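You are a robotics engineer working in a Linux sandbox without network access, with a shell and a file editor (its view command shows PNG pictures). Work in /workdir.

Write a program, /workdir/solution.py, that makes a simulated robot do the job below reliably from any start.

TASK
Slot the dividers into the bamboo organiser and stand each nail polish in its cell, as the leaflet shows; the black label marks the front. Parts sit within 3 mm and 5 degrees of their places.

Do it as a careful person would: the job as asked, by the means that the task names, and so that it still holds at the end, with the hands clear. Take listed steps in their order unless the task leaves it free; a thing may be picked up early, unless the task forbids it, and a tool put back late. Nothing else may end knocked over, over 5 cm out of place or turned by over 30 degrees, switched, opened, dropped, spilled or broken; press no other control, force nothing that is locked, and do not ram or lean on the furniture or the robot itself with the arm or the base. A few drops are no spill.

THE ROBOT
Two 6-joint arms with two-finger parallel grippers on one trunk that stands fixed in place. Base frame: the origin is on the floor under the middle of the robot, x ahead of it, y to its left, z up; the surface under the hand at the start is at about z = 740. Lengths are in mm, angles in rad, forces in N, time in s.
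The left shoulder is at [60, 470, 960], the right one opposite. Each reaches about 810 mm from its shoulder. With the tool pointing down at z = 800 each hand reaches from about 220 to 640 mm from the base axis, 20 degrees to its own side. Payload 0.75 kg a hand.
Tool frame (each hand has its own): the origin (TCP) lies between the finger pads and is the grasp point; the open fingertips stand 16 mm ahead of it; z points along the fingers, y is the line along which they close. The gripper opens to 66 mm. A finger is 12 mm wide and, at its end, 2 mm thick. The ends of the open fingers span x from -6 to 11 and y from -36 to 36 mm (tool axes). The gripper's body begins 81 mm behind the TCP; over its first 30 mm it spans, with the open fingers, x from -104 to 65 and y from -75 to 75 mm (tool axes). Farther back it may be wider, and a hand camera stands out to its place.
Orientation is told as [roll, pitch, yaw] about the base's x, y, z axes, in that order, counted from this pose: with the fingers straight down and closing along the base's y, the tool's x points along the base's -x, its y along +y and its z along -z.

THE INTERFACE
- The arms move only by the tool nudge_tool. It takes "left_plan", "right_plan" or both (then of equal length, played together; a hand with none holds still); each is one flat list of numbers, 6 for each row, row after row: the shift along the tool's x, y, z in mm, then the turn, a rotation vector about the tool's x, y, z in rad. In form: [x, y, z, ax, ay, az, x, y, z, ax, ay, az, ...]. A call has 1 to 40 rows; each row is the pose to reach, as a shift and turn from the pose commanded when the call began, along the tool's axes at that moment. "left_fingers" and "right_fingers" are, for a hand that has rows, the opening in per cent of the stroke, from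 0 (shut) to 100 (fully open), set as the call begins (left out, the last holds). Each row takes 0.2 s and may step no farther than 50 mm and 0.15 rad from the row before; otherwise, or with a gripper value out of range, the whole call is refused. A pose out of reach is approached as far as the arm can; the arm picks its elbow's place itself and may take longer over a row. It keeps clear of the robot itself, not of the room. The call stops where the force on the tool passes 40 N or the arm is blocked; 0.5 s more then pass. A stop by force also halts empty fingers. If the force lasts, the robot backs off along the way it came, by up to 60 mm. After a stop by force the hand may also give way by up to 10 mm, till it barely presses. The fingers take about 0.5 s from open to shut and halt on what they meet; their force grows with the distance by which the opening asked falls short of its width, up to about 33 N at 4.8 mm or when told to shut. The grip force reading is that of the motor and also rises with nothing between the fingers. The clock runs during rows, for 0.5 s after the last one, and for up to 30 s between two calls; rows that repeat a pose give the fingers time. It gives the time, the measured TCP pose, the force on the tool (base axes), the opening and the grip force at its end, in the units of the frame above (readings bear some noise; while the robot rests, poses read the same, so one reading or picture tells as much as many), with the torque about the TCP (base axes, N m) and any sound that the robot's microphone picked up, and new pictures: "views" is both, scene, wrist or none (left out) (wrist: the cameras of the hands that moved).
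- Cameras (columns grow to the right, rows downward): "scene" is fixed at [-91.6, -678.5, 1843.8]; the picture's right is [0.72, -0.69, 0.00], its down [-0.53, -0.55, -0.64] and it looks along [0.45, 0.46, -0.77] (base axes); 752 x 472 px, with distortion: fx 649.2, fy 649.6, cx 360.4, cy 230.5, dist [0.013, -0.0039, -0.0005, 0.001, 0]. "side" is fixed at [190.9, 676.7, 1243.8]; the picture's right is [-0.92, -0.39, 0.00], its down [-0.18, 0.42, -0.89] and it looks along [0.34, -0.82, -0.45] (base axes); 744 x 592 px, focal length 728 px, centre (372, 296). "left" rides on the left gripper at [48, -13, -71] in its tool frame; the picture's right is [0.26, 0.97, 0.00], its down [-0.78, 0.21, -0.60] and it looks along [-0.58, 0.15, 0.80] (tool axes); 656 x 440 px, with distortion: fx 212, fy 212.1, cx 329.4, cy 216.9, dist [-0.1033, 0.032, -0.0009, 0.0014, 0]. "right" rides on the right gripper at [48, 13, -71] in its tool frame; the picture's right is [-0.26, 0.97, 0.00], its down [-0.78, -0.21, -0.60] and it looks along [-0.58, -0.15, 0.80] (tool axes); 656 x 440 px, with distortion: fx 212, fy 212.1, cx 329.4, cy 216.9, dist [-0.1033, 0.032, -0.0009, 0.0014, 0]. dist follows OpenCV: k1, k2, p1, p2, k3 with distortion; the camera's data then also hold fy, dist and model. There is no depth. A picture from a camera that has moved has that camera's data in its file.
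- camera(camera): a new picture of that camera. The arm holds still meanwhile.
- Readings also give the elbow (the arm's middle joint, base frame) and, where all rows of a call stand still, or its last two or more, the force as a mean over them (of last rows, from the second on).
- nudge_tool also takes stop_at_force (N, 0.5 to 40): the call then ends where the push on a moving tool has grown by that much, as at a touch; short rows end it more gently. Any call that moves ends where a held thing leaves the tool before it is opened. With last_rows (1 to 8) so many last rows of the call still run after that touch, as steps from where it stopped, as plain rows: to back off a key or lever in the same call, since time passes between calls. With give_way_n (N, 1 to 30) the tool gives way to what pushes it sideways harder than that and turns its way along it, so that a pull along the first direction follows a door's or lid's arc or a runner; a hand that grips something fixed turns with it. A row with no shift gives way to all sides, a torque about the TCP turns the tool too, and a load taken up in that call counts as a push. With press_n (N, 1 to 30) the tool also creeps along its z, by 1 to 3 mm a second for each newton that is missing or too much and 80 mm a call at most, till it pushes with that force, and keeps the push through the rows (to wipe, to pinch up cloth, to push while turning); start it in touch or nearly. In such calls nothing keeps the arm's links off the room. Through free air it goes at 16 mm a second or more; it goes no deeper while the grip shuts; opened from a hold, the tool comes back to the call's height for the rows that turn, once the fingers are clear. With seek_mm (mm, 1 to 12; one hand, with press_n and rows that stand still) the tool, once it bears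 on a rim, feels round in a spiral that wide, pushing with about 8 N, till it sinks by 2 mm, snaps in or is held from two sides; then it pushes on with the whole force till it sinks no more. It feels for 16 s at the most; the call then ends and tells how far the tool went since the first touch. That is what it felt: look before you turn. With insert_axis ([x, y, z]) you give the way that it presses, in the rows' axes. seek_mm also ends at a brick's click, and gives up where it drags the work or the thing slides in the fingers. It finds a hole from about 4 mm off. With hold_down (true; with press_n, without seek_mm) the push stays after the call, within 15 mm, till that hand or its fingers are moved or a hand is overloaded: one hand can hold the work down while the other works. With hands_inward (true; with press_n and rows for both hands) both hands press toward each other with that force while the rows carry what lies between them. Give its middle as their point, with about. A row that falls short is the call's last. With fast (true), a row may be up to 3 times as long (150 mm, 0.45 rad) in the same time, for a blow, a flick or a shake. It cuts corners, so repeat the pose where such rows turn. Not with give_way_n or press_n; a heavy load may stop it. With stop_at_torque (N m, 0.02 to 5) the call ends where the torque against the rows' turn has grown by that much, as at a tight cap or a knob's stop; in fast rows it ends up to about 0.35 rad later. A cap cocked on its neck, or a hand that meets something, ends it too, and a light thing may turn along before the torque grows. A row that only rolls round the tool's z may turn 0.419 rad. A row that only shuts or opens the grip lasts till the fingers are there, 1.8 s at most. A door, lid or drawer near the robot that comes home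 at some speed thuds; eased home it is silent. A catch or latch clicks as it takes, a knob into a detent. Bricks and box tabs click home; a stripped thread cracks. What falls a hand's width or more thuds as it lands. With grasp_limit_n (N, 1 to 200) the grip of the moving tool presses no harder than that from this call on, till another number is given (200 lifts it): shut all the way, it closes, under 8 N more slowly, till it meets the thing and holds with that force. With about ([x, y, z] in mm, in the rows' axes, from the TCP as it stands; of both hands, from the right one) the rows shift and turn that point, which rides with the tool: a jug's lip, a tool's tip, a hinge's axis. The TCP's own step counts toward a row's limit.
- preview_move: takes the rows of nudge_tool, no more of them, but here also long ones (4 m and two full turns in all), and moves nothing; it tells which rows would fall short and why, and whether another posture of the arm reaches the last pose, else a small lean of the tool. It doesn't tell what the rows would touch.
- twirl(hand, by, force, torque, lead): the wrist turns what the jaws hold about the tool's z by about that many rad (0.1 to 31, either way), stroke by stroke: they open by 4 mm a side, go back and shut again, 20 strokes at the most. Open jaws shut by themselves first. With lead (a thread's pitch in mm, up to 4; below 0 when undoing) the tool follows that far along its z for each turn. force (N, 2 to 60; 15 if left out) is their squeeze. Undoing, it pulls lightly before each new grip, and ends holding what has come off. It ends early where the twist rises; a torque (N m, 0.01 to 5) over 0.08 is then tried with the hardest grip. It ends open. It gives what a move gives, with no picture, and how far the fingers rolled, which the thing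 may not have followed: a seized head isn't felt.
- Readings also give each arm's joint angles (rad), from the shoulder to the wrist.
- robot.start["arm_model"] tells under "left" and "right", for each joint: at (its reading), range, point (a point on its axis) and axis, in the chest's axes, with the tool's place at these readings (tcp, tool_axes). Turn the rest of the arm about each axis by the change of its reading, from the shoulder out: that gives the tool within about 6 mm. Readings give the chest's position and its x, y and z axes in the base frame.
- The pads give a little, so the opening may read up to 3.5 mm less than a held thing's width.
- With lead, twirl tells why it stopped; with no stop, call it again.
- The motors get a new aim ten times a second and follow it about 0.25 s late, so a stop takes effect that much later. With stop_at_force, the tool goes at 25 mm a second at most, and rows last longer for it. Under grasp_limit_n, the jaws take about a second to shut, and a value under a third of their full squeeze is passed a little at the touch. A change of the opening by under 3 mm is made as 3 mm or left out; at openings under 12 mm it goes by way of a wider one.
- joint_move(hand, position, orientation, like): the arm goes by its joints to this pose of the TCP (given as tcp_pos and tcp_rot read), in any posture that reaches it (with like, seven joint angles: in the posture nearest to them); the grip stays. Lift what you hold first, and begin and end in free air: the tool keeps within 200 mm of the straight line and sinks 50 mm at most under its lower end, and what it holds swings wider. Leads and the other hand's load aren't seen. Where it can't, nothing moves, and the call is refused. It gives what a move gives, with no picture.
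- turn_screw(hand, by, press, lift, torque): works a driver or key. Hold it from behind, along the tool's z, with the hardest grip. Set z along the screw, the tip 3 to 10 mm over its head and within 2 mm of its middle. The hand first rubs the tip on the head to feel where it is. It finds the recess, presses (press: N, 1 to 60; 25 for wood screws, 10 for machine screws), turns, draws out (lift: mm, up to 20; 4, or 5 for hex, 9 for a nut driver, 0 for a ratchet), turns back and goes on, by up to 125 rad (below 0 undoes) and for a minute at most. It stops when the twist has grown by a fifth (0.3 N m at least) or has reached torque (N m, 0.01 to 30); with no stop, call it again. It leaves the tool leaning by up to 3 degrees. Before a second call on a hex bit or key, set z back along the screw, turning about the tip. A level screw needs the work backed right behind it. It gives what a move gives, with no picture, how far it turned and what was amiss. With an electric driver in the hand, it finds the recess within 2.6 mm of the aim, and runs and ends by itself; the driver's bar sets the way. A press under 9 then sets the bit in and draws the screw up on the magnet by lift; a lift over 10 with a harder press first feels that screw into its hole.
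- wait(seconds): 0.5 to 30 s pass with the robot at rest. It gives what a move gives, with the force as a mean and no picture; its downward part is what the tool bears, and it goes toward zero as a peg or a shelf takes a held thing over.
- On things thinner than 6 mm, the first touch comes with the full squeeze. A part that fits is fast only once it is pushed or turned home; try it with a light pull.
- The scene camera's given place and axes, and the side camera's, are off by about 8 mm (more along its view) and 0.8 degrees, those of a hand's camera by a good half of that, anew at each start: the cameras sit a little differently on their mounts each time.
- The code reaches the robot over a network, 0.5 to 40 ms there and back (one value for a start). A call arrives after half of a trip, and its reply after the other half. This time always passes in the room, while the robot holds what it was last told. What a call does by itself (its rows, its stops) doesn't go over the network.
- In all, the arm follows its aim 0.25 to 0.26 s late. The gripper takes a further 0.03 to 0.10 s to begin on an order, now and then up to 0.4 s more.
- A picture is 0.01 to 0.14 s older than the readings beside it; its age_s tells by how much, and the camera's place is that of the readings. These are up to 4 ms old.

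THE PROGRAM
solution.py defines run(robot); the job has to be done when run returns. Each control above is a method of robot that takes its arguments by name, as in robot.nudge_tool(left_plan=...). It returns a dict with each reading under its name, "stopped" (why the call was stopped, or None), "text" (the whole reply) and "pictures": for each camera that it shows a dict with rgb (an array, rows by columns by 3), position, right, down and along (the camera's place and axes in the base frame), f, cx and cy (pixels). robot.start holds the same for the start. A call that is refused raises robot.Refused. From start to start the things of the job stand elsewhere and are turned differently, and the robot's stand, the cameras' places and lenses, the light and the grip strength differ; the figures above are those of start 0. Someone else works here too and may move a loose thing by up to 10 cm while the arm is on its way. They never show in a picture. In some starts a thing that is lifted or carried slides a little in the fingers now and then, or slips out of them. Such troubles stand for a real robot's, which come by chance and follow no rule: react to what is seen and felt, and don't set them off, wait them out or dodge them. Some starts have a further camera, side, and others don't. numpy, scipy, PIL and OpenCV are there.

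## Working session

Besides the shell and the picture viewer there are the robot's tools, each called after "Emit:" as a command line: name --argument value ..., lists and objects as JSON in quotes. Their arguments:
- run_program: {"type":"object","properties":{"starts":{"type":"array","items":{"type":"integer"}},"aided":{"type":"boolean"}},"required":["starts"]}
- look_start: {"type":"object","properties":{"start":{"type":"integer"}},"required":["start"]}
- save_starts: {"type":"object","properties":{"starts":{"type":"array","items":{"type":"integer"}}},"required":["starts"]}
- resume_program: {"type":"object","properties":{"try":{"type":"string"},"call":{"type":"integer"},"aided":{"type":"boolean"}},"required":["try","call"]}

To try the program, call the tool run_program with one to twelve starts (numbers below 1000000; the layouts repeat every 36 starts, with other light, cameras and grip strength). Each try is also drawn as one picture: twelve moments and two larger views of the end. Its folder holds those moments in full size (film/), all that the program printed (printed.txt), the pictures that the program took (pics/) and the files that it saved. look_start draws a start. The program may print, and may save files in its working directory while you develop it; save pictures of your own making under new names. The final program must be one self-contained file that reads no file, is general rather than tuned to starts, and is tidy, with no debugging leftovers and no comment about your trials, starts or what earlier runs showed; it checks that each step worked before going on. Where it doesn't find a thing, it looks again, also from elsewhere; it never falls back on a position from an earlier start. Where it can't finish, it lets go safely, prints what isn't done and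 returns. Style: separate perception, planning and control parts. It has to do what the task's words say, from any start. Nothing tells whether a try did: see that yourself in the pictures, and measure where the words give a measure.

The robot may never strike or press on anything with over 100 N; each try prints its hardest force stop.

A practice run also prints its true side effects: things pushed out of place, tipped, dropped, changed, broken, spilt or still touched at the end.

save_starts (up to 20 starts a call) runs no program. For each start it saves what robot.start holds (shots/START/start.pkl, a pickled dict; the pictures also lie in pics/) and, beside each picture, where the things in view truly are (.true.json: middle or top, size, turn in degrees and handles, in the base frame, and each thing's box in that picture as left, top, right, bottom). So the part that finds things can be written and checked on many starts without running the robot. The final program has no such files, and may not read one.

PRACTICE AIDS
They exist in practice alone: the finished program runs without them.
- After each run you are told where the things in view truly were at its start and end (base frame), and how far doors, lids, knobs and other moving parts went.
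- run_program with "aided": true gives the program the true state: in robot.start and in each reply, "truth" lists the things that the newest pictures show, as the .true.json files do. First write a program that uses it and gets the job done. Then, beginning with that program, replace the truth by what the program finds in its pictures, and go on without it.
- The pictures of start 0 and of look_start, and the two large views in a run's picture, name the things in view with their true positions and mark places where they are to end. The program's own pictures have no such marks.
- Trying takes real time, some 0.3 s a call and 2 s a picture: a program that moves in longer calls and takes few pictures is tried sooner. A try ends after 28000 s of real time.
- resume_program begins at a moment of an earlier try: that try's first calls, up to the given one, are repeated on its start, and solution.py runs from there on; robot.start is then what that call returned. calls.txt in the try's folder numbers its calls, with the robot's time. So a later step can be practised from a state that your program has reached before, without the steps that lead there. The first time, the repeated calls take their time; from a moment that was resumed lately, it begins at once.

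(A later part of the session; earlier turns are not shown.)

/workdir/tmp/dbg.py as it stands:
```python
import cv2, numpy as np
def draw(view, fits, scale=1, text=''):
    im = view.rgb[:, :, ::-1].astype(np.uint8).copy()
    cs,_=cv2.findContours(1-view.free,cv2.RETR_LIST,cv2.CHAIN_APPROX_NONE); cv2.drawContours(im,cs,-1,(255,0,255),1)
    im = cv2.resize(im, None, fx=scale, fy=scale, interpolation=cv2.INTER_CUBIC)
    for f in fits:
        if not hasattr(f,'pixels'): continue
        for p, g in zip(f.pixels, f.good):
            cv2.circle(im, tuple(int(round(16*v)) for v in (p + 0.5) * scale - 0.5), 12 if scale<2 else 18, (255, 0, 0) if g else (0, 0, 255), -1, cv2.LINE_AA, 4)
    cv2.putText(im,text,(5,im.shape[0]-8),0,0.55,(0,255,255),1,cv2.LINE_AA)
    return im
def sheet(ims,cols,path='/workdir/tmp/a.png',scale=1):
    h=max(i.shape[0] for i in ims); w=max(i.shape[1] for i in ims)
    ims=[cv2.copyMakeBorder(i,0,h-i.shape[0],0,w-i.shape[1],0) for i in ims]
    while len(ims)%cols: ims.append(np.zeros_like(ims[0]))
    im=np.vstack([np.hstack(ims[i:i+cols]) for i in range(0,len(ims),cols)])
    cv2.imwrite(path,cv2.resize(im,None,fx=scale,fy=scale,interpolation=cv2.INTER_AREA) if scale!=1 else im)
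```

```bash
cd /workdir && cat src/30_vision.py; sed -n 1,241p src/20_models.py
```

```text
# --------------------------------------------------------------------------------------------------
# Perception, part 1: finding shapes in one picture and fitting them to its edges.
# --------------------------------------------------------------------------------------------------

class View:
    """A picture with its lens, and the part of it that the fingers leave free."""

    def __init__(self, picture, camera, cast=(1, 1, 1)):
        self.camera, self.place = camera, None
        self.rgb = np.minimum(picture["rgb"] * (max(cast) / np.array(cast)), 255).astype(np.float32)
        self.focal = np.array([picture["f"], picture.get("fy", picture["f"])])
        self.centre = np.array([picture["cx"], picture["cy"]])
        self.distortion = np.array(picture.get("dist", np.zeros(5)), float)
        self.free = np.zeros(self.rgb.shape[:2], np.uint8)
        self.free[3:-3, 3:-3] = 1

    def project(self, points):
        depth = np.maximum(points[..., 2], 1e-3)
        x, y = np.clip(points[..., 0] / depth, -20, 20), np.clip(points[..., 1] / depth, -20, 20)
        k1, k2, p1, p2, k3 = self.distortion
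        r2 = x * x + y * y
        near = np.minimum(r2, 6.0)
        gain = 1 + near * (k1 + near * (k2 + near * k3))
        return np.stack([x * gain + 2 * p1 * x * y + p2 * (r2 + 2 * x * x),
                         y * gain + p1 * (r2 + 2 * y * y) + 2 * p2 * x * y], -1) * self.focal + self.centre

    def pixels_of(self, points):
        """Where points of the base frame show."""
        return self.project(apply(inverse(self.place), points))

    def sample(self, pixels, image=None):
        pixels = pixels.astype(np.float32)
        return cv2.remap(self.rgb if image is None else image, pixels[..., 0], pixels[..., 1], cv2.INTER_LINEAR,
                         borderMode=cv2.BORDER_REPLICATE)

    def is_free(self, pixels):
        height, width = self.free.shape
        return self.free[np.clip(np.round(pixels[..., 1]), 0, height - 1).astype(int),
                         np.clip(np.round(pixels[..., 0]), 0, width - 1).astype(int)] > 0

    def mask_fingers(self, tool, opening, margin=6):
        mask = np.zeros_like(self.free)
        mix = np.linspace(0, 1, 7)[:, None, None, None]
        for side, hull in itertools.product((-1, 1), FINGER_HULLS):
            corners = apply(tool, (hull + Y * opening / 2) * (1, side, 1))
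            points = (corners[:, None] * mix + corners[None] * (1 - mix)).reshape(-1, 3)
            pixels = np.clip(self.project(points[points[:, 2] > 3]), -3000, 3000)
            cv2.fillConvexPoly(mask, cv2.convexHull(pixels.astype(np.int32)), 1)
        self.free[cv2.dilate(mask, np.ones((2 * margin + 1,) * 2, np.uint8)) > 0] = 0

    def colour_cast(self):
        """The colour in which the camera shows the grey fingers."""
        fingers = self.rgb[cv2.erode(1 - self.free, np.ones((25, 25), np.uint8)) > 0]
        logs = np.log(np.vstack([fingers[fingers.min(1) > 20], np.ones(3)]))
        return np.exp(np.median(logs - logs.mean(1, keepdims=True), axis=0))


def likeness(rgb, tint):
    """How well the colours of an image match a named tint, from 0 to 1."""
    hues, saturations, values = np.moveaxis(cv2.cvtColor(rgb.astype(np.float32) / 255, cv2.COLOR_RGB2HSV), -1, 0)

    def match(hue, tolerance, least):
        off = np.degrees(wrap(np.radians(hues - hue))) / tolerance
        return np.exp(-off ** 4) * np.clip((saturations - least) / 0.12 + 0.8, 0, 1)

    plain = match(*TINTS[tint]) * np.clip(values / 0.06 - 1.5, 0, 1)
    return np.maximum(plain, match(*GLARING_TINTS[tint]) * (values > 0.96) if tint in GLARING_TINTS else 0).astype(np.float32)


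def glare(rgb):
    """How far the colours of an image are washed out to white, from 0 to 1."""
    return np.clip((rgb.min(-1) - 228) / 16, 0, 1)


class EdgeScan:
    """The visible edge points of a shape at a pose, and what the picture shows across each of them."""

    STEP = 0.5

    def __init__(self, view, shape, place, others, reach, spacing=3.0):
        eye = inverse(place)[:3, 3]
        rows, tangent = self._visible(view, shape, place, others, spacing)
        self.count = len(rows)
        if not self.count:
            return
        points = apply(place, rows[:, :3])
        self.pixels = view.project(points)
        normal = tangent[:, ::-1] * (1, -1)
        inward = view.project(apply(place, rows[:, :3] - 0.2 * rows[:, 9:12])) - self.pixels
        normal *= np.where((normal * inward).sum(1) < 0, -1, 1)[:, None]
        slope = np.stack([((view.project(points + 0.01 * a) - self.pixels) * normal).sum(1) * 100 for a in (X, Y, Z)], 1)
        self.jacobian = np.hstack([slope, np.cross(points, slope)])
        steps = int(reach / self.STEP) + 1
        self.offsets = np.arange(-steps, steps + 1) * self.STEP
        line = self.pixels[:, None] + normal[:, None] * (np.arange(-steps - 2, steps + 3) * self.STEP)[None, :, None]
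        colour = sum(view.sample(line + tangent[:, None] * along) for along in (-1.2, 0, 1.2)) / 3
        if isinstance(shape, BottleShape):
            contrast = self._paint_contrast(colour, shape.colour)
        else:
            contrast = self._wood_contrast(colour, rows[:, 12:], (unit(eye - rows[:, :3]) * rows[:, 9:12]).sum(1) > 0.05)
        usable = view.is_free(line[:, 2:-2])
        self.glare = glare(colour) * (rows[:, 12:] == PAINT)
        self.response = np.where(usable, contrast ** 2 / (contrast ** 2 + 0.15 ** 2), 0.3)
        change = colour[:, 3:-1] - colour[:, 1:-3] + 0.5 * (colour[:, 4:] - colour[:, :-4])
        self.sharpness = np.linalg.norm(change, axis=2) * (contrast > 0.05) * usable

    @staticmethod
    def _visible(view, shape, place, others, spacing):
        eye = inverse(place)[:3, 3]
        rows = shape.edges(eye)
        points = apply(place, rows[:, :3])
        pixels = view.project(points)
        keep = (points[:, 2] > 8) & view.is_free(pixels)
        rows, pixels = rows[keep], pixels[keep]
        tangent = view.project(apply(place, rows[:, :3] + 0.2 * rows[:, 3:6])) - pixels
        keep = np.diff(np.cumsum(np.linalg.norm(tangent, axis=1) * 5 / spacing).astype(int), prepend=-1) > 0
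        rows, tangent = rows[keep], unit(tangent[keep])
        lifted = rows[:, :3] + 0.3 * rows[:, 6:9] + 0.3 * rows[:, 9:12] * (rows[:, 12:] != BORDER)
        keep = ~shape.hides(eye, lifted)
        for other, other_place in others:
            relative = inverse(other_place) @ place
            keep[keep] = ~other.hides(apply(relative, eye), apply(relative, lifted[keep]))
        return rows[keep], tangent[keep]

    @staticmethod
    def _wood_contrast(colour, kind, wood_beyond):
        """Top faces are lighter than what adjoins them, wood is warmer than all else, fingers are darker."""
        light = np.log(colour[..., :2].mean(2) + 20)
        warmth = np.log((colour[..., 0] + 20) / (colour[..., 2] + 20))
        lighter, warmer = light[:, 4:] - light[:, :-4], warmth[:, 4:] - warmth[:, :-4]
        lighter = (np.maximum(lighter * ((kind == TOP) * 1.0 - (kind == DARK)), 0)
                   + np.abs(lighter) * (0.5 * (kind == OUTLINE) + (kind == CUT)))
        warmer = np.maximum(warmer, 0) * np.where((kind == TOP) & wood_beyond[:, None] | (kind == DARK), 0, 1.3)
        return np.hypot(lighter, warmer)

    @staticmethod
    def _paint_contrast(colour, tint):
        """Any change of colour counts, the more so where it leads inward to the bottle's own hue or is cut short by glare."""
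        logs = np.log(colour + 20) + 0.25 * np.clip((colour - 215) / 40, 0, 1) ** 2
        step = logs[:, 4:] - logs[:, :-4]
        hue = np.cos(np.radians(TINTS[tint][0] - np.array([0, 120, 240]))) * np.sqrt(2 / 3)
        return 0.7 * np.linalg.norm(step - 0.5 * step.mean(2, keepdims=True), axis=2) + 1.6 * np.maximum(step @ hue, 0)

    def peaks(self):
        """The offset of the best edge on each line, less what glare eats of a bottle, and its strength."""
        s = self.sharpness
        is_peak = (s[:, 1:-1] >= s[:, :-2]) & (s[:, 1:-1] > s[:, 2:]) & (s[:, :-2] > 0) & (s[:, 2:] > 0)
        nearness = np.exp(-0.5 * (self.offsets[1:-1] / self.offsets[-1] * 1.5) ** 2)
        merit = is_peak * self.response[:, 1:-1] * s[:, 1:-1] ** 0.5 * nearness
        row, best = np.arange(self.count), merit.argmax(1) + 1
        before, at, after = s[row, best - 1], s[row, best], s[row, best + 1]
        found = merit[row, best - 1] > 0
        fine = np.where(found, 0.5 * (before - after) / np.minimum(before - 2 * at + after, -1e-6), 0)
        eaten = 0.55 * self.glare[row, np.maximum(best - 2, 0)]
        return self.offsets[best] + fine * self.STEP - eaten, self.response[row, best] * found


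class Fit:
    """A shape's pose in a picture. Its edges ask for a twist from there with matrix @ twist = target."""

    def __init__(self, view, shape, guess, covariance, others):
        self.view, self.shape, self.others = view, shape, others
        self.pose, self.share, self.count, self.in_view = guess, 0.0, 0, 0
        scale = np.r_[1, 1, 1, 150, 150, 150]
        values, vectors = np.linalg.eigh(covariance * np.outer(scale, scale))
        basis = vectors * np.sqrt(np.maximum(values, 1e-6)) / scale[:, None]
        random = np.random.default_rng(0)
        for part in (1.0, 0.4, 0.15):
            if not self._search(basis * part, random):
                break
        self._refine(basis, np.linalg.solve(basis, pose_twist(self.pose @ inverse(guess))))

    def _search(self, basis, random):
        """Moves to the pose within the prior whose edges respond best; tells whether the prior was wide."""
        probe = EdgeScan(self.view, self.shape, self.pose, self.others, 1, 6.0)
        if probe.count < 4:
            return False
        reach = float(np.clip(2.5 * np.percentile(np.linalg.norm(probe.jacobian @ basis, axis=1), 80), 3, 70))
        scan = EdgeScan(self.view, self.shape, self.pose, self.others, reach, 5.0 if probe.count > 40 else 2.5)
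        if scan.count < 4:
            return False
        effect = scan.jacobian @ basis
        middle, rows = len(scan.offsets) // 2, np.arange(scan.count)
        curvature, axes = np.linalg.eigh(effect.T @ effect / scan.count)
        cloud, blur = random.standard_normal((1500, 6)), reach / 7
        while True:
            smooth = cv2.dilate(scan.response.astype(np.float32), np.ones((1, 2 * int(blur) + 1), np.uint8))
            smooth = cv2.GaussianBlur(smooth, (0, 1), max(blur / scan.STEP * 0.7, 0.5))
            smooth[:, [0, -1]] = 0.1
            for _ in range(2):
                columns = np.clip(np.rint(cloud @ effect.T / scan.STEP).astype(int) + middle, 0, 2 * middle)
                best = cloud[np.argsort(0.003 * (cloud ** 2).sum(1) - smooth[rows, columns].mean(1))[:60]]
                scatter = axes / np.sqrt(np.maximum(curvature, 0) / (0.5 * blur) ** 2 + 6)
                cloud = np.vstack([best, np.repeat(best, 9, 0) + random.standard_normal((540, 6)) @ scatter.T])
            if blur < 1:
                self.pose = twist_pose(basis @ best[0]) @ self.pose
                return reach > 8
            blur *= 0.65

    def _refine(self, basis, moved):
        for reach, tolerance in ((4, 2.0), (3, 1.2), (2, 0.8), (2, 0.6)):
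            scan = EdgeScan(self.view, self.shape, self.pose, self.others, reach)
            if scan.count < 8:
                return
            offset, strength = scan.peaks()
            effect, step = scan.jacobian @ basis, np.zeros(6)
            for _ in range(4):
                weight = strength / (1 + ((offset - effect @ step) / tolerance) ** 2) ** 2
                step = np.linalg.solve(effect.T @ (effect * weight[:, None]) + np.eye(6), effect.T @ (weight * offset) - moved)
            moved = moved + step
            self.pose = twist_pose(basis @ step) @ self.pose
        residual = offset - effect @ step
        self.pixels, self.good = scan.pixels, (strength > 0.3) & (np.abs(residual) < 1.0)
        self.in_view, self.count = scan.count, int(self.good.sum())
        washed_out = scan.glare[:, 4:-4].min(1)
        self.share = float(self.count / np.where(self.good, 1, 1 - 0.75 * washed_out).sum())
        if isinstance(self.shape, BottleShape):
            self.share *= min(1.0, self._fill() / 0.3)
        orthogonal, self.matrix = np.linalg.qr(scan.jacobian * np.sqrt(weight)[:, None])
        self.target = orthogonal.T @ (residual * np.sqrt(weight))

    def _fill(self):
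        """How much of what lies just inside a bottle's outline has its colour; glare counts little."""
        axis = self.view.project(apply(self.pose, np.outer([20, 30, 50, 60, 70], Z)))
        nearest = axis[np.linalg.norm(self.pixels[:, None] - axis, axis=2).argmin(1)]
        inside = self.view.sample(np.stack([self.pixels + (nearest - self.pixels) * part for part in (0.25, 0.5)]))
        return likeness(inside, self.shape.colour).sum() / (1 - 0.75 * glare(inside)).sum()


def table_grid(height, cell):
    x, y = np.meshgrid(np.arange(150, 860, cell), np.arange(-720, 720, cell), indexing="ij")
    return np.stack([x, y, np.full(x.shape, height)], -1).astype(float)


def propose_wood(view, shape, count=6, cell=5.0):
    """Poses on the table where the picture's bamboo-coloured patches resemble the shape, best first."""
    grid = table_grid(TABLE + shape.boxes[..., 2].mean() + 8, cell)
    pixels = view.pixels_of(grid)
    wood = np.where(view.is_free(pixels), view.sample(pixels, likeness(view.rgb, "bamboo")), 0.35).astype(np.float32)
    offsets = np.stack(np.meshgrid(*[np.arange(-44, 45) * cell] * 2, indexing="ij"), -1)
    yaws, scores = np.radians(np.arange(-90, 90, 7.5)), []
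    for yaw in yaws:
        local = (offsets @ turn(Z, yaw)[:2, :2])[:, :, None]
        outside = np.maximum(np.maximum(shape.boxes[:, 0, :2] - local, local - shape.boxes[:, 1, :2]), 0)
        distance = np.linalg.norm(outside, axis=-1).min(-1)
        on, off = distance < 7, (distance > 28) & (distance < 60)
        scores.append(cv2.filter2D(wood, -1, (on / on.sum() - off / off.sum()).astype(np.float32)))
    scores, found = np.array(scores), []
    for _ in range(count):
        k, i, j = np.unravel_index(scores.argmax(), scores.shape)
        if scores[k, i, j] < 0.15:
            break
        found.append(flat_pose(*grid[i, j, :2], TABLE, yaws[k]))
        scores[np.arange(k - 2, k + 3) % len(yaws), max(i - 4, 0):i + 5, max(j - 4, 0):j + 5] = -1
    return found


def propose_bottles(view, colour, height, count=3, cell=4.0):
    """Poses of a bottle, standing so high, whose outline this colour fills; and some behind them, as glare may hide its cap."""
    feet = table_grid(TABLE + height, cell)
    toward = unit(view.place[:3, 3] - feet)
    across = unit(np.cross(Z, toward))
    upward = np.cross(toward, across)
    top, foot = Z * BOTTLE_HEIGHT + upward * CAP_RADIUS * toward[..., 2:], -upward * BODY_RADIUS * toward[..., 2:]
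    inside = [Z * z + across * s for z, s in ((32, -12), (32, 12), (24, 0), (42, 0), (56, 0), (68, 0))]
    inside += [top - upward * 3, top - upward * 7]
< truncated lines 267-295 >
...nts, blur):
        return np.array([view.sample(view.pixels_of(points), cv2.GaussianBlur(image, (0, 0), blur))
                         for view, image in zip(views, images)])

    def remoteness(places):
        return np.minimum(np.linalg.norm((places - near)[..., :2], axis=-1) / radius, 0.7 if rolls else 2.0) ** 2

    points = shape.filling(5.0)
    lying = pose(points.mean(0), turn(Y, -np.pi / 2 * rolls))
    points = apply(inverse(lying), random.permutation(points)[:90])
    extent = np.ptp(points, axis=0) + 5
    grid = np.vstack([table_grid(TABLE + height, 6.0) for height in range(4, 70, 8)])
    scores = evidence(grid, 2.0).mean(0) - remoteness(grid)
    places = random.choice(grid[scores >= scores.max() - 0.25], 6000)
    angles = random.uniform(-np.pi, np.pi, places.shape) * (1, 0.08, 1)
    on_end = random.random(len(places)) < 0.2
    turns = Rotation.from_euler("xyz", angles - np.outer(on_end, Y) * np.pi / 2)
    for size in np.geomspace(12, 0.8, 12):
        cloud = points @ turns.as_matrix().transpose(0, 2, 1) + places[:, None]
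        areas = [np.abs(turns.inv().apply(unit(view.place[:3, 3] - places))) @ (extent.min() / extent) for view in views]
        in_things = np.isfinite(solid.query(cloud, distance_upper_bound=2.5)[0])
        sunk = np.maximum(TABLE + 1 - cloud[..., 2].min(1), 0) / 50 + 2 * in_things.mean(1)
        merits = (evidence(cloud, max(size / 3, 1)).mean(2) * np.minimum(areas, 1)).mean(0) - sunk - remoteness(places)
        best = np.repeat(np.argsort(-merits)[:100], 15)
        noise = random.standard_normal((len(best), 6)) * size * (np.arange(len(best)) % 15 > 0)[:, None]
        places = places[best] + turns[best].apply(noise[:, :3] * (extent[0] / 160, 0.6, 0.6))
        turns = turns[best] * Rotation.from_rotvec(noise[:, 3:] / (25, extent[0] / 2, extent[0] / 2))
    return pose(places[0], turns[0].as_matrix()) @ inverse(lying) if merits.max() > 0 else None
# --------------------------------------------------------------------------------------------------
# Models: the parts, the hand and the leaflet's plan.
# The organiser's frame lies on the table under its middle, with x from the label to the back.
# A divider's frame is the middle of its top edge, with x along it. A bottle's is its foot.
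# --------------------------------------------------------------------------------------------------

TABLE, TRAY_FLOOR = 740.0, 5.0
ORGANISER_HALF = np.array([111.5, 137.0])
WALL, RIB, RIM, FLOOR, PITCH = 8.0, 4.0, 46.0, 6.0, 51.0
DIVIDER_HALF = {"long": 128.5, "short": 103.0}
DIVIDER_HEIGHT, DIVIDER_THICKNESS, NOTCH, NOTCH_MOUTH = 40.0, 5.0, 5.7, 8.0
DIVIDER_KINDS = {f"divider {i + 1}": kind for i, kind in enumerate(["short", "long"] * 3 + ["short"])}
RACK_HALF, LANE = np.array([140.0, 120.0]), 33.0
RACK_PLACES = {name: pose((0, (i - 3) * LANE, TRAY_FLOOR + DIVIDER_HEIGHT)) for i, name in enumerate(DIVIDER_KINDS)}
RACK_POSTS = np.array([(x, place[1, 3] + y, 18) for place in RACK_PLACES.values() for x in (-58, -46, 46, 58) for y in (-6, 6)])
BODY_RADIUS, CAP_RADIUS, CAP_MIDDLE, BOTTLE_HEIGHT = 18.0, 9.0, 60.0, 78.0
BOTTLE_PROFILE = np.array([(0, 0.3), (17.9, 0.3), (17.9, 33.9), (16.7, 36.7), (9.7, 42.4), (8.4, 78.2), (0, 78.3)])
FULL_OPENING, PAD_MIDDLE = 66.0, np.array([3.0, 0, 8])

# The leaflet: long dividers first, then the short ones, then the bottles.
SLOTS = dict(zip(sorted(DIVIDER_KINDS, key=DIVIDER_KINDS.get),
                 [flat_pose(x * PITCH, 0, RIM, -np.pi / 2) for x in (1, 0, -1)]
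                 + [flat_pose(0, y * PITCH, RIM, 0) for y in (1.5, 0.5, -0.5, -1.5)]))
CELLS = {colour: pose((x * PITCH, y * PITCH, FLOOR)) for colour, x, y in (
    ("red", 1.5, 2), ("orange", 1.5, 1), ("yellow", 1.5, 0), ("green", 1.5, -1), ("blue", 1.5, -2),
    ("pink", -0.5, 1), ("purple", -0.5, -1))}
PARTS = {**SLOTS, **CELLS}

# Hue, its tolerance (degrees) and the least saturation; and the same where a picture is overexposed.
TINTS = {"red": (2, 10, 0.5), "orange": (21, 9, 0.52), "yellow": (49, 10, 0.5), "green": (128, 28, 0.3),
         "blue": (218, 18, 0.42), "purple": (273, 22, 0.3), "pink": (336, 14, 0.15), "bamboo": (38, 22, 0.22)}
GLARING_TINTS = {"orange": (34, 9, 0.5), "yellow": (57, 9, 0.3), "pink": (316, 22, 0.1), "bamboo": (54, 14, 0.14)}

# Kinds of edge: of a lit top face, against what lies behind, of a notch, of wood on the lining, of a finger, of a bottle.
TOP, OUTLINE, CUT, BORDER, DARK, PAINT = range(6)


def title(name):
    return f"the {name} bottle" if name in CELLS else f"{DIVIDER_KINDS[name]} {name}" if name in SLOTS else f"the {name}"


def middle_of(name):
    return Z * (BOTTLE_HEIGHT if name in CELLS else -DIVIDER_HEIGHT) / 2


class Shape:
    """Boxes that hide what lies behind them, and points on the edges that a picture shows."""

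    def __init__(self):
        self.boxes, self.rows = np.zeros((0, 2, 3)), np.zeros((0, 13))

    def box(self, corner, opposite):
        self.boxes = np.concatenate([self.boxes, np.sort([corner, opposite], axis=0)[None]])

    def edge(self, start, end, face, outward, kind):
        """Points 1 mm apart on the edge where a face with this normal ends toward outward."""
        start, end = np.array(start, float), np.array(end, float)
        count = max(1, int(np.linalg.norm(end - start) - 1))
        along = unit(end - start)
        points = (start + end) / 2 + along * (np.arange(count) - (count - 1) / 2)[:, None]
        self.rows = np.vstack([self.rows, np.c_[points, np.tile(np.r_[along, face, outward, kind], (count, 1))]])

    def edges(self, eye):
        """The rows of the edge points that are turned toward the eye."""
        to_eye, kind = unit(eye - self.rows[:, :3]), self.rows[:, 12]
        facing, outer_facing = (to_eye * self.rows[:, 6:9]).sum(1), (to_eye * self.rows[:, 9:12]).sum(1)
        shown = (facing > np.where(kind == CUT, 0.2, 0.03)) & ((kind != OUTLINE) | (outer_facing < 0.02))
        return self.rows[shown | (kind == DARK)]

    def surface(self):
        """Points on the shape that a hand has to keep clear of."""
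        return self.rows[::4, :3]

    def filling(self, spacing):
        return np.vstack([lattice(low, high, spacing) for low, high in self.boxes])

    def hides(self, eye, points):
        ray = points - eye
        ray[np.abs(ray) < 1e-9] = 1e-9
        crossings = (self.boxes[None] - eye) / ray[:, None, None, :]
        enter, leave = crossings.min(2).max(2), crossings.max(2).min(2)
        return ((enter < leave) & (enter < 1) & (leave > 0)).any(1)


class BottleShape(Shape):
    """A solid of revolution, whose outline depends on where it is seen from."""

    def __init__(self, colour):
        super().__init__()
        self.colour = colour

    @staticmethod
    def radius(height):
        return np.interp(height, *BOTTLE_PROFILE[1:-1].T[::-1], 0, 0)

    def edges(self, eye):
        outline, rings = Shape(), []
        bearing, distance = np.arctan2(eye[1], eye[0]), np.hypot(eye[0], eye[1])
        normals = unit(np.diff(BOTTLE_PROFILE, axis=0)[:, ::-1] * (1, -1))
        for start, end, (out, up) in zip(BOTTLE_PROFILE[1:-2], BOTTLE_PROFILE[2:-1], normals[1:-1]):
            cosine = (start[0] * out + (start[1] - eye[2]) * up) / (out * distance + 1e-9)
            for side in (-1, 1) if abs(cosine) < 0.95 else ():
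                radial = turn(Z, bearing + side * np.arccos(cosine)) @ X
                plane = np.array([radial, Z])
                outline.edge(start @ plane, end @ plane, 0 * Z, (out, up) @ plane, PAINT)
        for (radius, height), below, above in zip(BOTTLE_PROFILE[1:-1], normals, normals[1:]):
            angles = np.arange(0, 2 * np.pi, 1 / radius)
            radial = np.c_[np.cos(angles), np.sin(angles), 0 * angles]
            points, faces = radial * radius + Z * height, [radial * out + Z * up for out, up in (below, above)]
            seen = [((eye - points) * face).sum(1) > 0 for face in faces]
            keep = (seen[0] != seen[1]) | seen[1] & (height > BOTTLE_HEIGHT - 1) & (unit(eye - Z * height)[2] > 0.3)
            outward = np.where((seen[0] & seen[1])[:, None], radial, unit(faces[0] + faces[1]))
            rings.append(np.c_[points, np.cross(Z, radial), 0 * points, outward, 0 * angles + PAINT][keep])
        return np.vstack([outline.rows] + rings)

    def surface(self):
        heights = np.r_[1, 17, 34, 48:BOTTLE_HEIGHT:9.8]
        return np.array([turn(Z, angle) @ (self.radius(z), 0, z) for z in heights for angle in np.arange(0, 6.2, np.pi / 5)])

    def filling(self, spacing):
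        points = lattice((-BODY_RADIUS, -BODY_RADIUS, 0), (BODY_RADIUS, BODY_RADIUS, BOTTLE_HEIGHT), spacing)
        return points[np.hypot(points[:, 0], points[:, 1]) < self.radius(points[:, 2])]

    def hides(self, eye, points):
        way = unit(eye - points)
        nearest = np.clip(((Z * BOTTLE_HEIGHT / 2 - points) * way).sum(1), 40, np.linalg.norm(eye - points, axis=1))
        samples = points[:, None] + way[:, None] * (nearest[:, None] + np.arange(-39, 42, 2.0))[..., None]
        return (np.hypot(samples[..., 0], samples[..., 1]) < self.radius(samples[..., 2])).any(1)


def between_slots(half, centres, width):
    ends = [-half] + [centre + side * width / 2 for centre in centres for side in (-1, 1)] + [half]
    return list(zip(ends[::2], ends[1::2]))


def grid_lines(count):
    return (np.arange(count) - (count - 1) / 2) * PITCH


def organiser_shape():
    shape = Shape()
    for axis, side in itertools.product((0, 1), (-1, 1)):
        out, along = np.eye(3)[axis] * side, np.eye(3)[1 - axis]
        span = along * ORGANISER_HALF[1 - axis]
        outer, groove, inner = (out * (ORGANISER_HALF[axis] - depth) for depth in (0, WALL, WALL + RIB))
        shape.box(outer - span, groove + span + Z * RIM)
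        shape.edge(outer - span + Z * RIM, outer + span + Z * RIM, Z, out, TOP)
        shape.edge(outer - span + Z * 2, outer + span + Z * 2, out, -Z, OUTLINE)
        ribs = between_slots(ORGANISER_HALF[1 - axis] - WALL - RIB, grid_lines(4 - axis), NOTCH_MOUTH)
        for i, (start, end) in enumerate(np.array(ribs)[..., None] * along):
            shape.box(inner + start, groove + end + Z * RIM)
            shape.edge(inner + start + Z * RIM, inner + end + Z * RIM, Z, -out, TOP)
            shape.edge(inner + start + Z * FLOOR, inner + end + Z * FLOOR, -out, -Z, BORDER)
            if i > 0:
                shape.edge(inner + start + Z * RIM, groove + start + Z * RIM, Z, -along, TOP)
            if i < len(ribs) - 1:
                shape.edge(inner + end + Z * RIM, groove + end + Z * RIM, Z, along, TOP)
    return shape


def divider_shape(kind):
    """Long dividers are notched from above, short ones from below."""
    shape = Shape()
    half, y, height = DIVIDER_HALF[kind], DIVIDER_THICKNESS / 2, DIVIDER_HEIGHT
    upper, lower = (grid_lines(4), []) if kind == "long" else ([], grid_lines(3))
    for notches, top in ((upper, 0), (lower, -height / 2)):
        for start, end in between_slots(half, notches, NOTCH):
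            shape.box((start, -y, top - height / 2), (end, y, top))
    for side in (-1, 1):
        for start, end in between_slots(half, upper, NOTCH_MOUTH):
            shape.edge((start, side * y, 0), (end, side * y, 0), Z, side * Y, TOP)
            x = end if side > 0 else start
            shape.edge((x, -y, 0), (x, y, 0), Z, side * X, TOP)
        for start, end in between_slots(half, lower, NOTCH_MOUTH):
            shape.edge((start, side * y, -height), (end, side * y, -height), side * Y, -Z, OUTLINE)
        for way in (-1, 1):
            corner = (way * half, side * y, 2 - height), (way * half, side * y, 0)
            shape.edge(*corner, side * Y, way * X, CUT)
            shape.edge(*corner, way * X, side * Y, OUTLINE)
            for notches, start in ((upper, -2), (lower, 2 - height)):
                for x in np.add(notches, way * NOTCH / 2):
                    shape.edge((x, side * y, start), (x, side * y, -height / 2), side * Y, -way * X, CUT)
    return shape


def fallen_shape(upright, up):
    """Of a divider that lies or leans, with this direction pointing up, the outlines of the lit faces are what shows."""
    shape = Shape()
    rows = np.vstack([upright.rows, upright.rows[np.abs(upright.rows[:, 3]) > 0.5][:, np.r_[0:6, 9:12, 6:9, 12]]])
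    light, light_beside = rows[:, 6:9] @ up, np.maximum(rows[:, 9:12] @ up, 0)
    rows[:, 12] = np.where(rows[:, 12] == CUT, CUT, np.where(light > light_beside + 0.5, TOP, OUTLINE))
    shape.boxes, shape.rows = upright.boxes, rows[light > 0.4 - 0.7 * np.abs(rows[:, 7])]
    return shape


def joined(parts):
    """One shape from (shape, pose) pairs that are turned by about whole right angles."""
    whole = Shape()
    for shape, place in parts:
        rows = shape.rows.copy()
        rows[:, :12] = (rows[:, :12].reshape(-1, 3) @ place[:3, :3].T).reshape(-1, 12)
        rows[:, :3] += place[:3, 3]
        whole.rows = np.vstack([whole.rows, rows])
        for corners in shape.boxes:
            whole.box(*apply(place, corners))
    return whole


# One finger in the tool frame, y counted from its inner face: two convex hulls; its outline and its cut-out.
FINGER_HULLS = [np.array(corners, float) for corners in (
    [(8.4, 0, 15.6), (-1.4, 0, 15.5), (8.4, 2.3, 14.8), (20, 27, -42), (22, 3, -42), (-26, 7, -53), (-22, 22, -53)],
    [(31, 3, -51), (31, 26, -51), (24, 26, -42), (32, 28, -59), (28, 28, -67), (-26, 6, -53), (-26, 6, -68),
     (22, 3, -70), (22, 30, -70)])]
FINGER_OUTLINE = [((8.58, 2.25, 14.66), (17.18, 20.85, -28.17), Y), ((-0.59, -0.26, 15.62), (-23.66, 6.15, -47.47), -X),
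                  ((8.45, -0.04, 14.72), (-1.32, -0.25, 14.35), Z), ((0.98, 2.21, -6.82), (-16.34, 7.01, -54.76), -X),
                  ((-15.72, 7.22, -56.8), (-4.31, 7.31, -56.81), -Z), ((3.05, 2.32, -6.76), (6.0, 3.88, -22.09), X)]


def finger_shape(opening):
    shape = Shape()
    for side, (start, end, outward) in itertools.product((-1, 1), FINGER_OUTLINE):
        start, end = ((np.array(point) + Y * opening / 2) * (1, side, 1) for point in (start, end))
        shape.edge(start, end, np.zeros(3), outward * (1, side, 1), DARK)
    return shape


def hand_shape(opening, stroke=0.0):
    """Generous boxes round the fingers as they shut by some stroke, the gripper's body, its camera and the wrist."""
    shape = Shape()
    for side, (back, front, thickness, reach) in itertools.product((-1, 1), (
            (-7, 13, 6, 17), (-10, 15, 11, 7), (-14, 18, 16, -6), (-16, 19, 19, -18), (-18, 21, 22, -25), (-26, 34, 32, -32))):
        shape.box((back, side * ((opening - stroke) / 2 - 1), -81), (front, side * (opening / 2 + thickness), reach))
    shape.box((-42, -77, -125), (42, 77, -78))
    shape.box((30, -28, -105), (70, 28, -66))
    shape.box((-122, -28, -160), (-30, 28, -92))
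    shape.box((-45, -45, -260), (45, 45, -120))
    return shape


ORGANISER = organiser_shape()
DIVIDERS = {kind: divider_shape(kind) for kind in DIVIDER_HALF}
```

```bash
cd /workdir && cat tmp/rp.py tmp/t93.py; sed -n 1,40p tmp/t92.py | cut -c1-220; ls; ls runs 2>/dev/null | tail -5; df -h . | tail -1
```

```text
# replay helper: restores the scene at a look of a run
import sys, pickle, json, glob, copy
sys.path.insert(0,'/workdir/tmp')
from lib import *
import lib
from dbg import *
np.set_printoptions(precision=2,suppress=True,linewidth=200)
class Run:
    def __init__(s,name):
        s.dir=sorted(glob.glob('/workdir/runs/%s*'%name))[0]; s.d=pickle.load(open(s.dir+'/log.pkl','rb'))
        s.looks={l[0]:l for l in s.d['looks']}; s.order=[l[0] for l in s.d['looks']]
        s.files=sorted((f for f in glob.glob(s.dir+'/pics/*.png') if not f.split('/')[-1].startswith('000')),key=lambda f:int(f.split('/')[-1].split('_')[0]))
    def pic(s,f):
        p=json.load(open(f[:-4]+'.json')); p['rgb']=cv2.imread(f)[:,:,::-1].copy(); return p
    def start(s):
        st=dict(s.d['start']); st['pictures']={f.split('_')[-1][:-4]:s.pic(f) for f in sorted(glob.glob(s.dir+'/pics/000_*.png'))}; return st
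    def picture(s,n): return s.pic(s.files[s.order.index(n)])
    def truth(s,n): return s.d['log'][n-1][2].get('truth')
    def scene(s,n):
        sc=Scene(s.start()); _,cam,frames,cov,angles,opening,shapes=s.looks[n][:7]
        sc.frames={}
        for k,(v,t) in frames.items():
            f=object.__new__(getattr(lib,t)); f.__dict__.update(v)
            if t=='ArmFrame': f.chain=sc.chains[k.split()[0]]
            sc.frames[k]=f
        sc.covariance=cov.astype(float); sc.angles=dict(angles); sc.opening=dict(opening)
        sc.shapes={k:(ORGANISER if k=='organiser' else BottleShape(k) if k in CELLS else DIVIDERS[DIVIDER_KINDS[k]]) for k in shapes}
        sc.lost=set(s.looks[n][7]) if len(s.looks[n])>7 else set()
        return sc,sc.view(s.picture(n),cam)
from rp import *
import re
def placements(R):
    cur=None; out=[]
    for l in open(R.dir+'/dbg.txt'):
        m=re.match(r'\[(\d+)\] t=\d+ put_bottle (\w+)',l)
        if m: cur=(int(m.group(1)),m.group(2)); continue
        if cur and 'TROUBLE' in l: cur=None
        m=re.match(r'\s+error (\w+) [\d.-]+ \[(.*)\]',l)
        if m and cur and m[1]==cur[1]:
            looks=[n for n in R.order if n>cur[0]][:5]
            out.append((cur[1],looks,np.array(m[2].split(),float)[:2])); cur=None
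    return out
if __name__=='__main__':
  A=[]
  for d in sorted(glob.glob('/workdir/runs/039_*')+glob.glob('/workdir/runs/048_*')):
    R=Run(d.split('/')[-1]); s=''
    for c,looks,e in placements(R):
        f=R.looks[looks[3]][2][c][0]; p=f['local'][:2,3]-CELLS[c][:2,3]; k=(looks[3]-looks[2]-4)//3
        A.append((*p,*(e-p),k)); s+=' %s%d(%.1f %.1f)'%(c[0],k,*(e-p))
    print(d[-12:],s)
  A=np.array(A); print(len(A),A.mean(0).round(2).tolist(),A.std(0).round(2).tolist())
from t64 import *
D={217:"534,-88 585,-88 636,-88 585,-164 585,-113 585,-63 585,-12 661,15 660,-37 662,-87 662,-140 660,-189 559,-37 559,-139",
218:"535,60 586,60 637,61 587,-16 587,35 586,86 586,137 661,164 661,112 662,61 662,11 663,-41 559,112 560,9",
219:"484,-35 535,-35 586,-35 535,-112 535,-60 535,-10 535,41 611,65 611,15 610,-36 610,-86 611,-136 508,16 508,-86",
220:"485,-38 536,-37 587,-37 537,-114 536,-63 537,-11 536,39 612,64 613,14 612,-37 612,-88 612,-139 509,14 510,-87",
221:"483,-89 535,-88 586,-88 536,-165 535,-114 534,-63 533,-12 609,14 611,-36 611,-88 611,-138 611,-190 509,-37 510,-140",
222:"485,-37 536,-36 587,-36 536,-113 536,-62 536,-11 535,40 610,64 611,14 611,-37 612,-87 612,-138 509,13 510,-89",
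223:"485,-37 535,-38 587,-38 535,-114 535,-63 536,-12 536,39 613,63 612,12 612,-37 611,-89 613,-140 510,12 509,-89",
224:"486,-36 537,-36 588,-36 537,-112 537,-61 537,-10 536,41 613,67 612,15 614,-36 614,-87 614,-138 511,15 512,-87",
225:"486,-139 537,-138 588,-137 539,-215 537,-163 536,-112 536,-62 611,-34 611,-87 612,-138 613,-189 614,-240 509,-88 511,-190",
226:"486,-36 537,-37 588,-37 537,-114 537,-62 537,-11 537,40 615,62 613,13 614,-38 613,-87 612,-139 511,14 511,-86",
227:"485,6 536,7 587,8 538,-70 537,-18 535,33 534,84 610,109 610,59 612,8 613,-42 612,-93 509,59 511,-45"}
report(D)
D={216:"484,-139 535,-139 586,-139 535,-215 535,-164 536,-113 535,-62 611,-37 611,-88 610,-139 611,-190 611,-241 508,-87 510,-190",
217:"535,-86 586,-86 636,-86 586,-162 585,-112 585,-60 585,-9 661,15 661,-36 661,-85 660,-137 662,-188 559,-36 559,-137",
226:"486,-37 537,-37 588,-37 537,-114 537,-62 537,-11 538,39 612,64 612,14 613,-38 612,-88 613,-138 511,14 512,-88",
222:"486,-36 537,-37 588,-37 538,-113 537,-62 537,-11 537,40 612,64 613,14 614,-37 613,-87 613,-140 510,13 511,-88"}
report(D,'048')
import t64; report(t64.D,'039')
build.py
dev
pics
runs
shots
solution.py
src
start0
tmp
048_start216
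048_start217
048_start222
048_start226
049_start216
/dev/vda        252G   16G   66G  20% /
```

```bash
cd /workdir && ls -la runs/049_start216 | head; cat runs/049_start216/printed.txt 2>/dev/null | tail; ls runs | tail -20; cat tmp/t64.py | cut -c1-200; cd tmp && python t93.py; diff -rq ../src src_047
```

```text
total 1760
drwxr-xr-x   4 agent agent    4096 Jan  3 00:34 .
drwxr-xr-x 146 agent agent    4096 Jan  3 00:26 ..
-rw-r--r--   1 agent agent    5405 Jan  1  1970 calls.txt
drwxr-xr-x   2 agent agent    4096 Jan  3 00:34 film
-rw-r--r--   1 agent agent 1765780 Jan  1  1970 film.png
drwxr-xr-x   2 agent agent    4096 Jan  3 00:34 pics
-rw-r--r--   1 agent agent     764 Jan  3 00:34 printed.txt
-rw-r--r--   1 agent agent     259 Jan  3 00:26 solution.py
left short divider [297.0, 69.0, 766.0] 0.0 0
left bamboo organiser [298.0, -8.0, 763.0] -90.0 0
right long divider [246.0, -8.0, 766.0] -90.0 0
right long divider [297.0, -8.0, 766.0] -90.0 0
right long divider [349.0, -8.0, 766.0] -90.0 0
right short divider [297.0, -84.0, 766.0] 0.0 0
right short divider [297.0, -33.0, 766.0] 0.0 0
right short divider [298.0, 17.0, 766.0] 0.0 0
right short divider [297.0, 69.0, 766.0] 0.0 0
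right bamboo organiser [298.0, -8.0, 763.0] -90.0 0
046_start176
046_start177
046_start192
047_start216
047_start217
047_start218
047_start219
047_start220
047_start221
047_start222
047_start223
047_start224
047_start225
047_start226
047_start227
048_start216
048_start217
048_start222
048_start226
049_start216
import warnings; warnings.simplefilter('ignore')
from t52 import *
D={160:"537,-36 588,-35 639,-35 589,-112 588,-61 588,-10 588,41 663,65 663,16 663,-34 663,-86 664,-136 561,15 561,-86",
161:"484,-92 536,-91 587,-91 537,-168 536,-116 535,-66 535,-15 612,11 611,-40 612,-91 613,-141 613,-192 510,-41 510,-142",
162:"485,8 537,8 587,9 537,-68 536,-17 536,34 536,85 612,110 613,58 613,8 612,-43 612,-93 511,60 511,-43",
163:"485,-39 536,-39 587,-38 537,-115 537,-64 536,-13 535,38 611,64 612,13 611,-38 612,-90 612,-141 509,13 511,-89",
164:"484,10 535,10 587,11 537,-66 536,-15 535,36 535,87 610,112 610,62 612,11 612,-41 612,-91 510,62 511,-40",
165:"485,-38 536,-38 587,-38 536,-114 535,-63 535,-12 535,39 612,62 612,13 612,-39 612,-89 611,-140 510,12 509,-88",
170:"484,-139 536,-138 587,-138 537,-215 536,-164 535,-112 534,-62 610,-36 610,-87 611,-138 613,-189 613,-239 508,-88 510,-190",
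172:"535,7 586,7 637,8 587,-69 586,-18 586,33 585,83 662,111 662,58 663,8 662,-44 664,-94 561,57 561,-44",
175:"487,-143 538,-142 589,-142 539,-219 538,-168 537,-117 537,-65 612,-40 613,-90 615,-141 615,-192 615,-244 512,-92 513,-192",
179:"484,61 535,62 586,62 536,-15 535,36 535,87 534,138 611,163 610,112 611,61 611,10 610,-41 509,112 508,10",
180:"486,-140 537,-140 588,-139 537,-216 537,-165 537,-114 537,-63 613,-38 612,-88 615,-139 613,-189 614,-242 512,-88 512,-191",
181:"534,-89 584,-89 636,-88 586,-166 585,-114 585,-63 583,-13 659,13 661,-38 661,-89 661,-140 662,-190 557,-38 559,-139"}
def report(D,run=None):
  A=[];E=[];F=[]
  for s,d in D.items():
    p=[tuple(map(float,q.split(','))) for q in d.split()]; e=offsets(p[:3],p[3:7],p[7:]); A.append(e); print(s,np.linalg.norm(e,axis=1))
    if run:
      rows=[(m[1],np.array(m[2].split(),float)[:2]) for m in (re.match(r'\s+error (\w+) [\d.-]+ \[(.*)\]',l) for l in open(glob.glob('/workdir/runs/%s_start%d/dbg.txt'%(run,s))[0])) if m]
      E.append([r[1] for r in rows[-7:]]); F.append([[r[1] for r in rows[:-7] if r[0]==c][-1] for c in CELLS])
  A,E,F=map(np.array,(A,E,F))
  for n,x in(('true',A),('final est',E),('check est',F),('true-final',A-E),('true-check',A-F)) if run else [('true',A)]: print(n,x.mean((0,1)).round(2).tolist(),x.std((0,1)).round(2).tolist(),x.mean(0
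if __name__=='__main__': report(D,'039')
039_start160  r1(-0.9 -2.2) o2(-1.4 -0.5) y1(-0.3 -0.6) g1(-1.1 -0.3) b1(-0.5 0.4) p1(-1.2 0.2) p3(-0.5 0.0)
039_start161  r1(1.2 -0.2) o1(0.2 -0.1) y1(0.2 -0.3) g1(0.4 -0.1) b1(-0.2 -0.5) p2(0.4 0.4) p1(0.5 0.2)
039_start162  r5(0.8 0.3) o2(1.7 -0.1) o1(0.4 -0.2) y2(0.2 -0.5) g2(0.1 -0.7) b1(-0.0 -0.2) p2(0.7 0.4) p2(0.3 -0.2)
039_start163  r1(-0.2 0.1) o1(-0.7 0.0) y1(-0.5 0.5) g1(-0.3 0.1) b1(-0.0 -0.1) p3(-0.3 0.3) p1(-0.5 0.1)
039_start164  r1(0.1 0.3) o1(0.7 -0.7) o1(-0.2 -0.3) y1(0.1 -0.6) g2(-0.0 0.1) b1(-0.7 -0.4) p3(0.6 0.0) p1(-0.4 0.1)
039_start165  r2(0.5 -1.4) r4(0.5 -1.5) o4(0.4 0.5) y1(0.1 0.0) g1(-0.3 -0.7) b2(-0.9 -0.1) p1(0.4 0.5) p1(-0.8 -0.1)
039_start170  r4(-0.1 -0.4) o1(-0.3 -0.8) y1(-0.1 -0.8) g1(0.2 -0.6) b2(0.1 -0.7) p1(-0.9 -0.2) p1(0.1 -0.5)
039_start172  r3(0.5 0.2) o1(0.5 -0.2) y1(0.4 -0.4) g1(-1.1 -0.1) g1(-0.4 -0.7) b1(-0.5 -0.3) p4(0.6 -0.3) p1(0.2 -0.1)
039_start175  r5(-0.1 0.1) o3(0.1 0.4) y1(0.7 1.2) g2(0.5 -0.1) b1(0.1 -1.1) p1(-0.2 -0.1) p1(-0.2 0.7)
039_start179  r2(0.8 0.5) o1(0.1 -0.7) y1(0.0 -0.1) g2(-0.3 -0.0) b1(-0.2 -0.1) p1(0.2 0.1) p3(-0.1 0.3)
039_start180  r2(-0.3 -0.2) o1(0.5 -0.4) y4(1.3 0.4) g1(-0.1 0.0) b1(0.5 -0.1) p5(0.6 -0.4) p1(0.7 -0.4)
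039_start181  r1(-0.2 0.0) o2(0.6 -1.0) y1(-0.1 -0.5) g1(0.1 -0.2) b2(-0.0 0.3) p1(-1.0 0.2) p3(-0.8 -0.1) p2(0.1 0.5)
048_start216  r1(0.2 -1.3) r2(0.5 -0.7) o5(-0.1 0.0) y1(-0.0 -1.1) g1(-0.2 -0.7) b2(-0.3 -0.5) p2(0.2 0.1) p1(-0.0 -0.2)
048_start217  r2(-0.5 0.3) o3(0.9 -1.0) o1(-0.1 -0.2) y1(-0.1 0.4) g1(-1.0 -0.5) b1(0.2 -0.0) p2(-0.6 -0.2) p1(-0.4 0.3)
048_start222  r1(-2.3 -1.6) r1(-1.5 -1.7) o1(-0.6 -1.4) y4(-0.6 -1.0) y1(-0.6 -0.8) y2(-0.5 -0.1) g1(-0.8 -0.3) b1(-0.7 -0.6) p2(-0.2 -1.6) p1(-1.1 -0.7)
048_start226  r4(-1.6 -0.2) o1(-0.7 -1.3) y2(-0.3 -0.9) g1(-0.4 0.2) b1(-0.4 -0.1) p2(-1.3 -0.7) p1(0.1 -0.3) p1(-1.0 0.7) p1(1.0 0.8)
124 [-0.05, -0.04, -0.11, -0.25, 1.65] [0.49, 0.49, 0.63, 0.56, 1.04]
```

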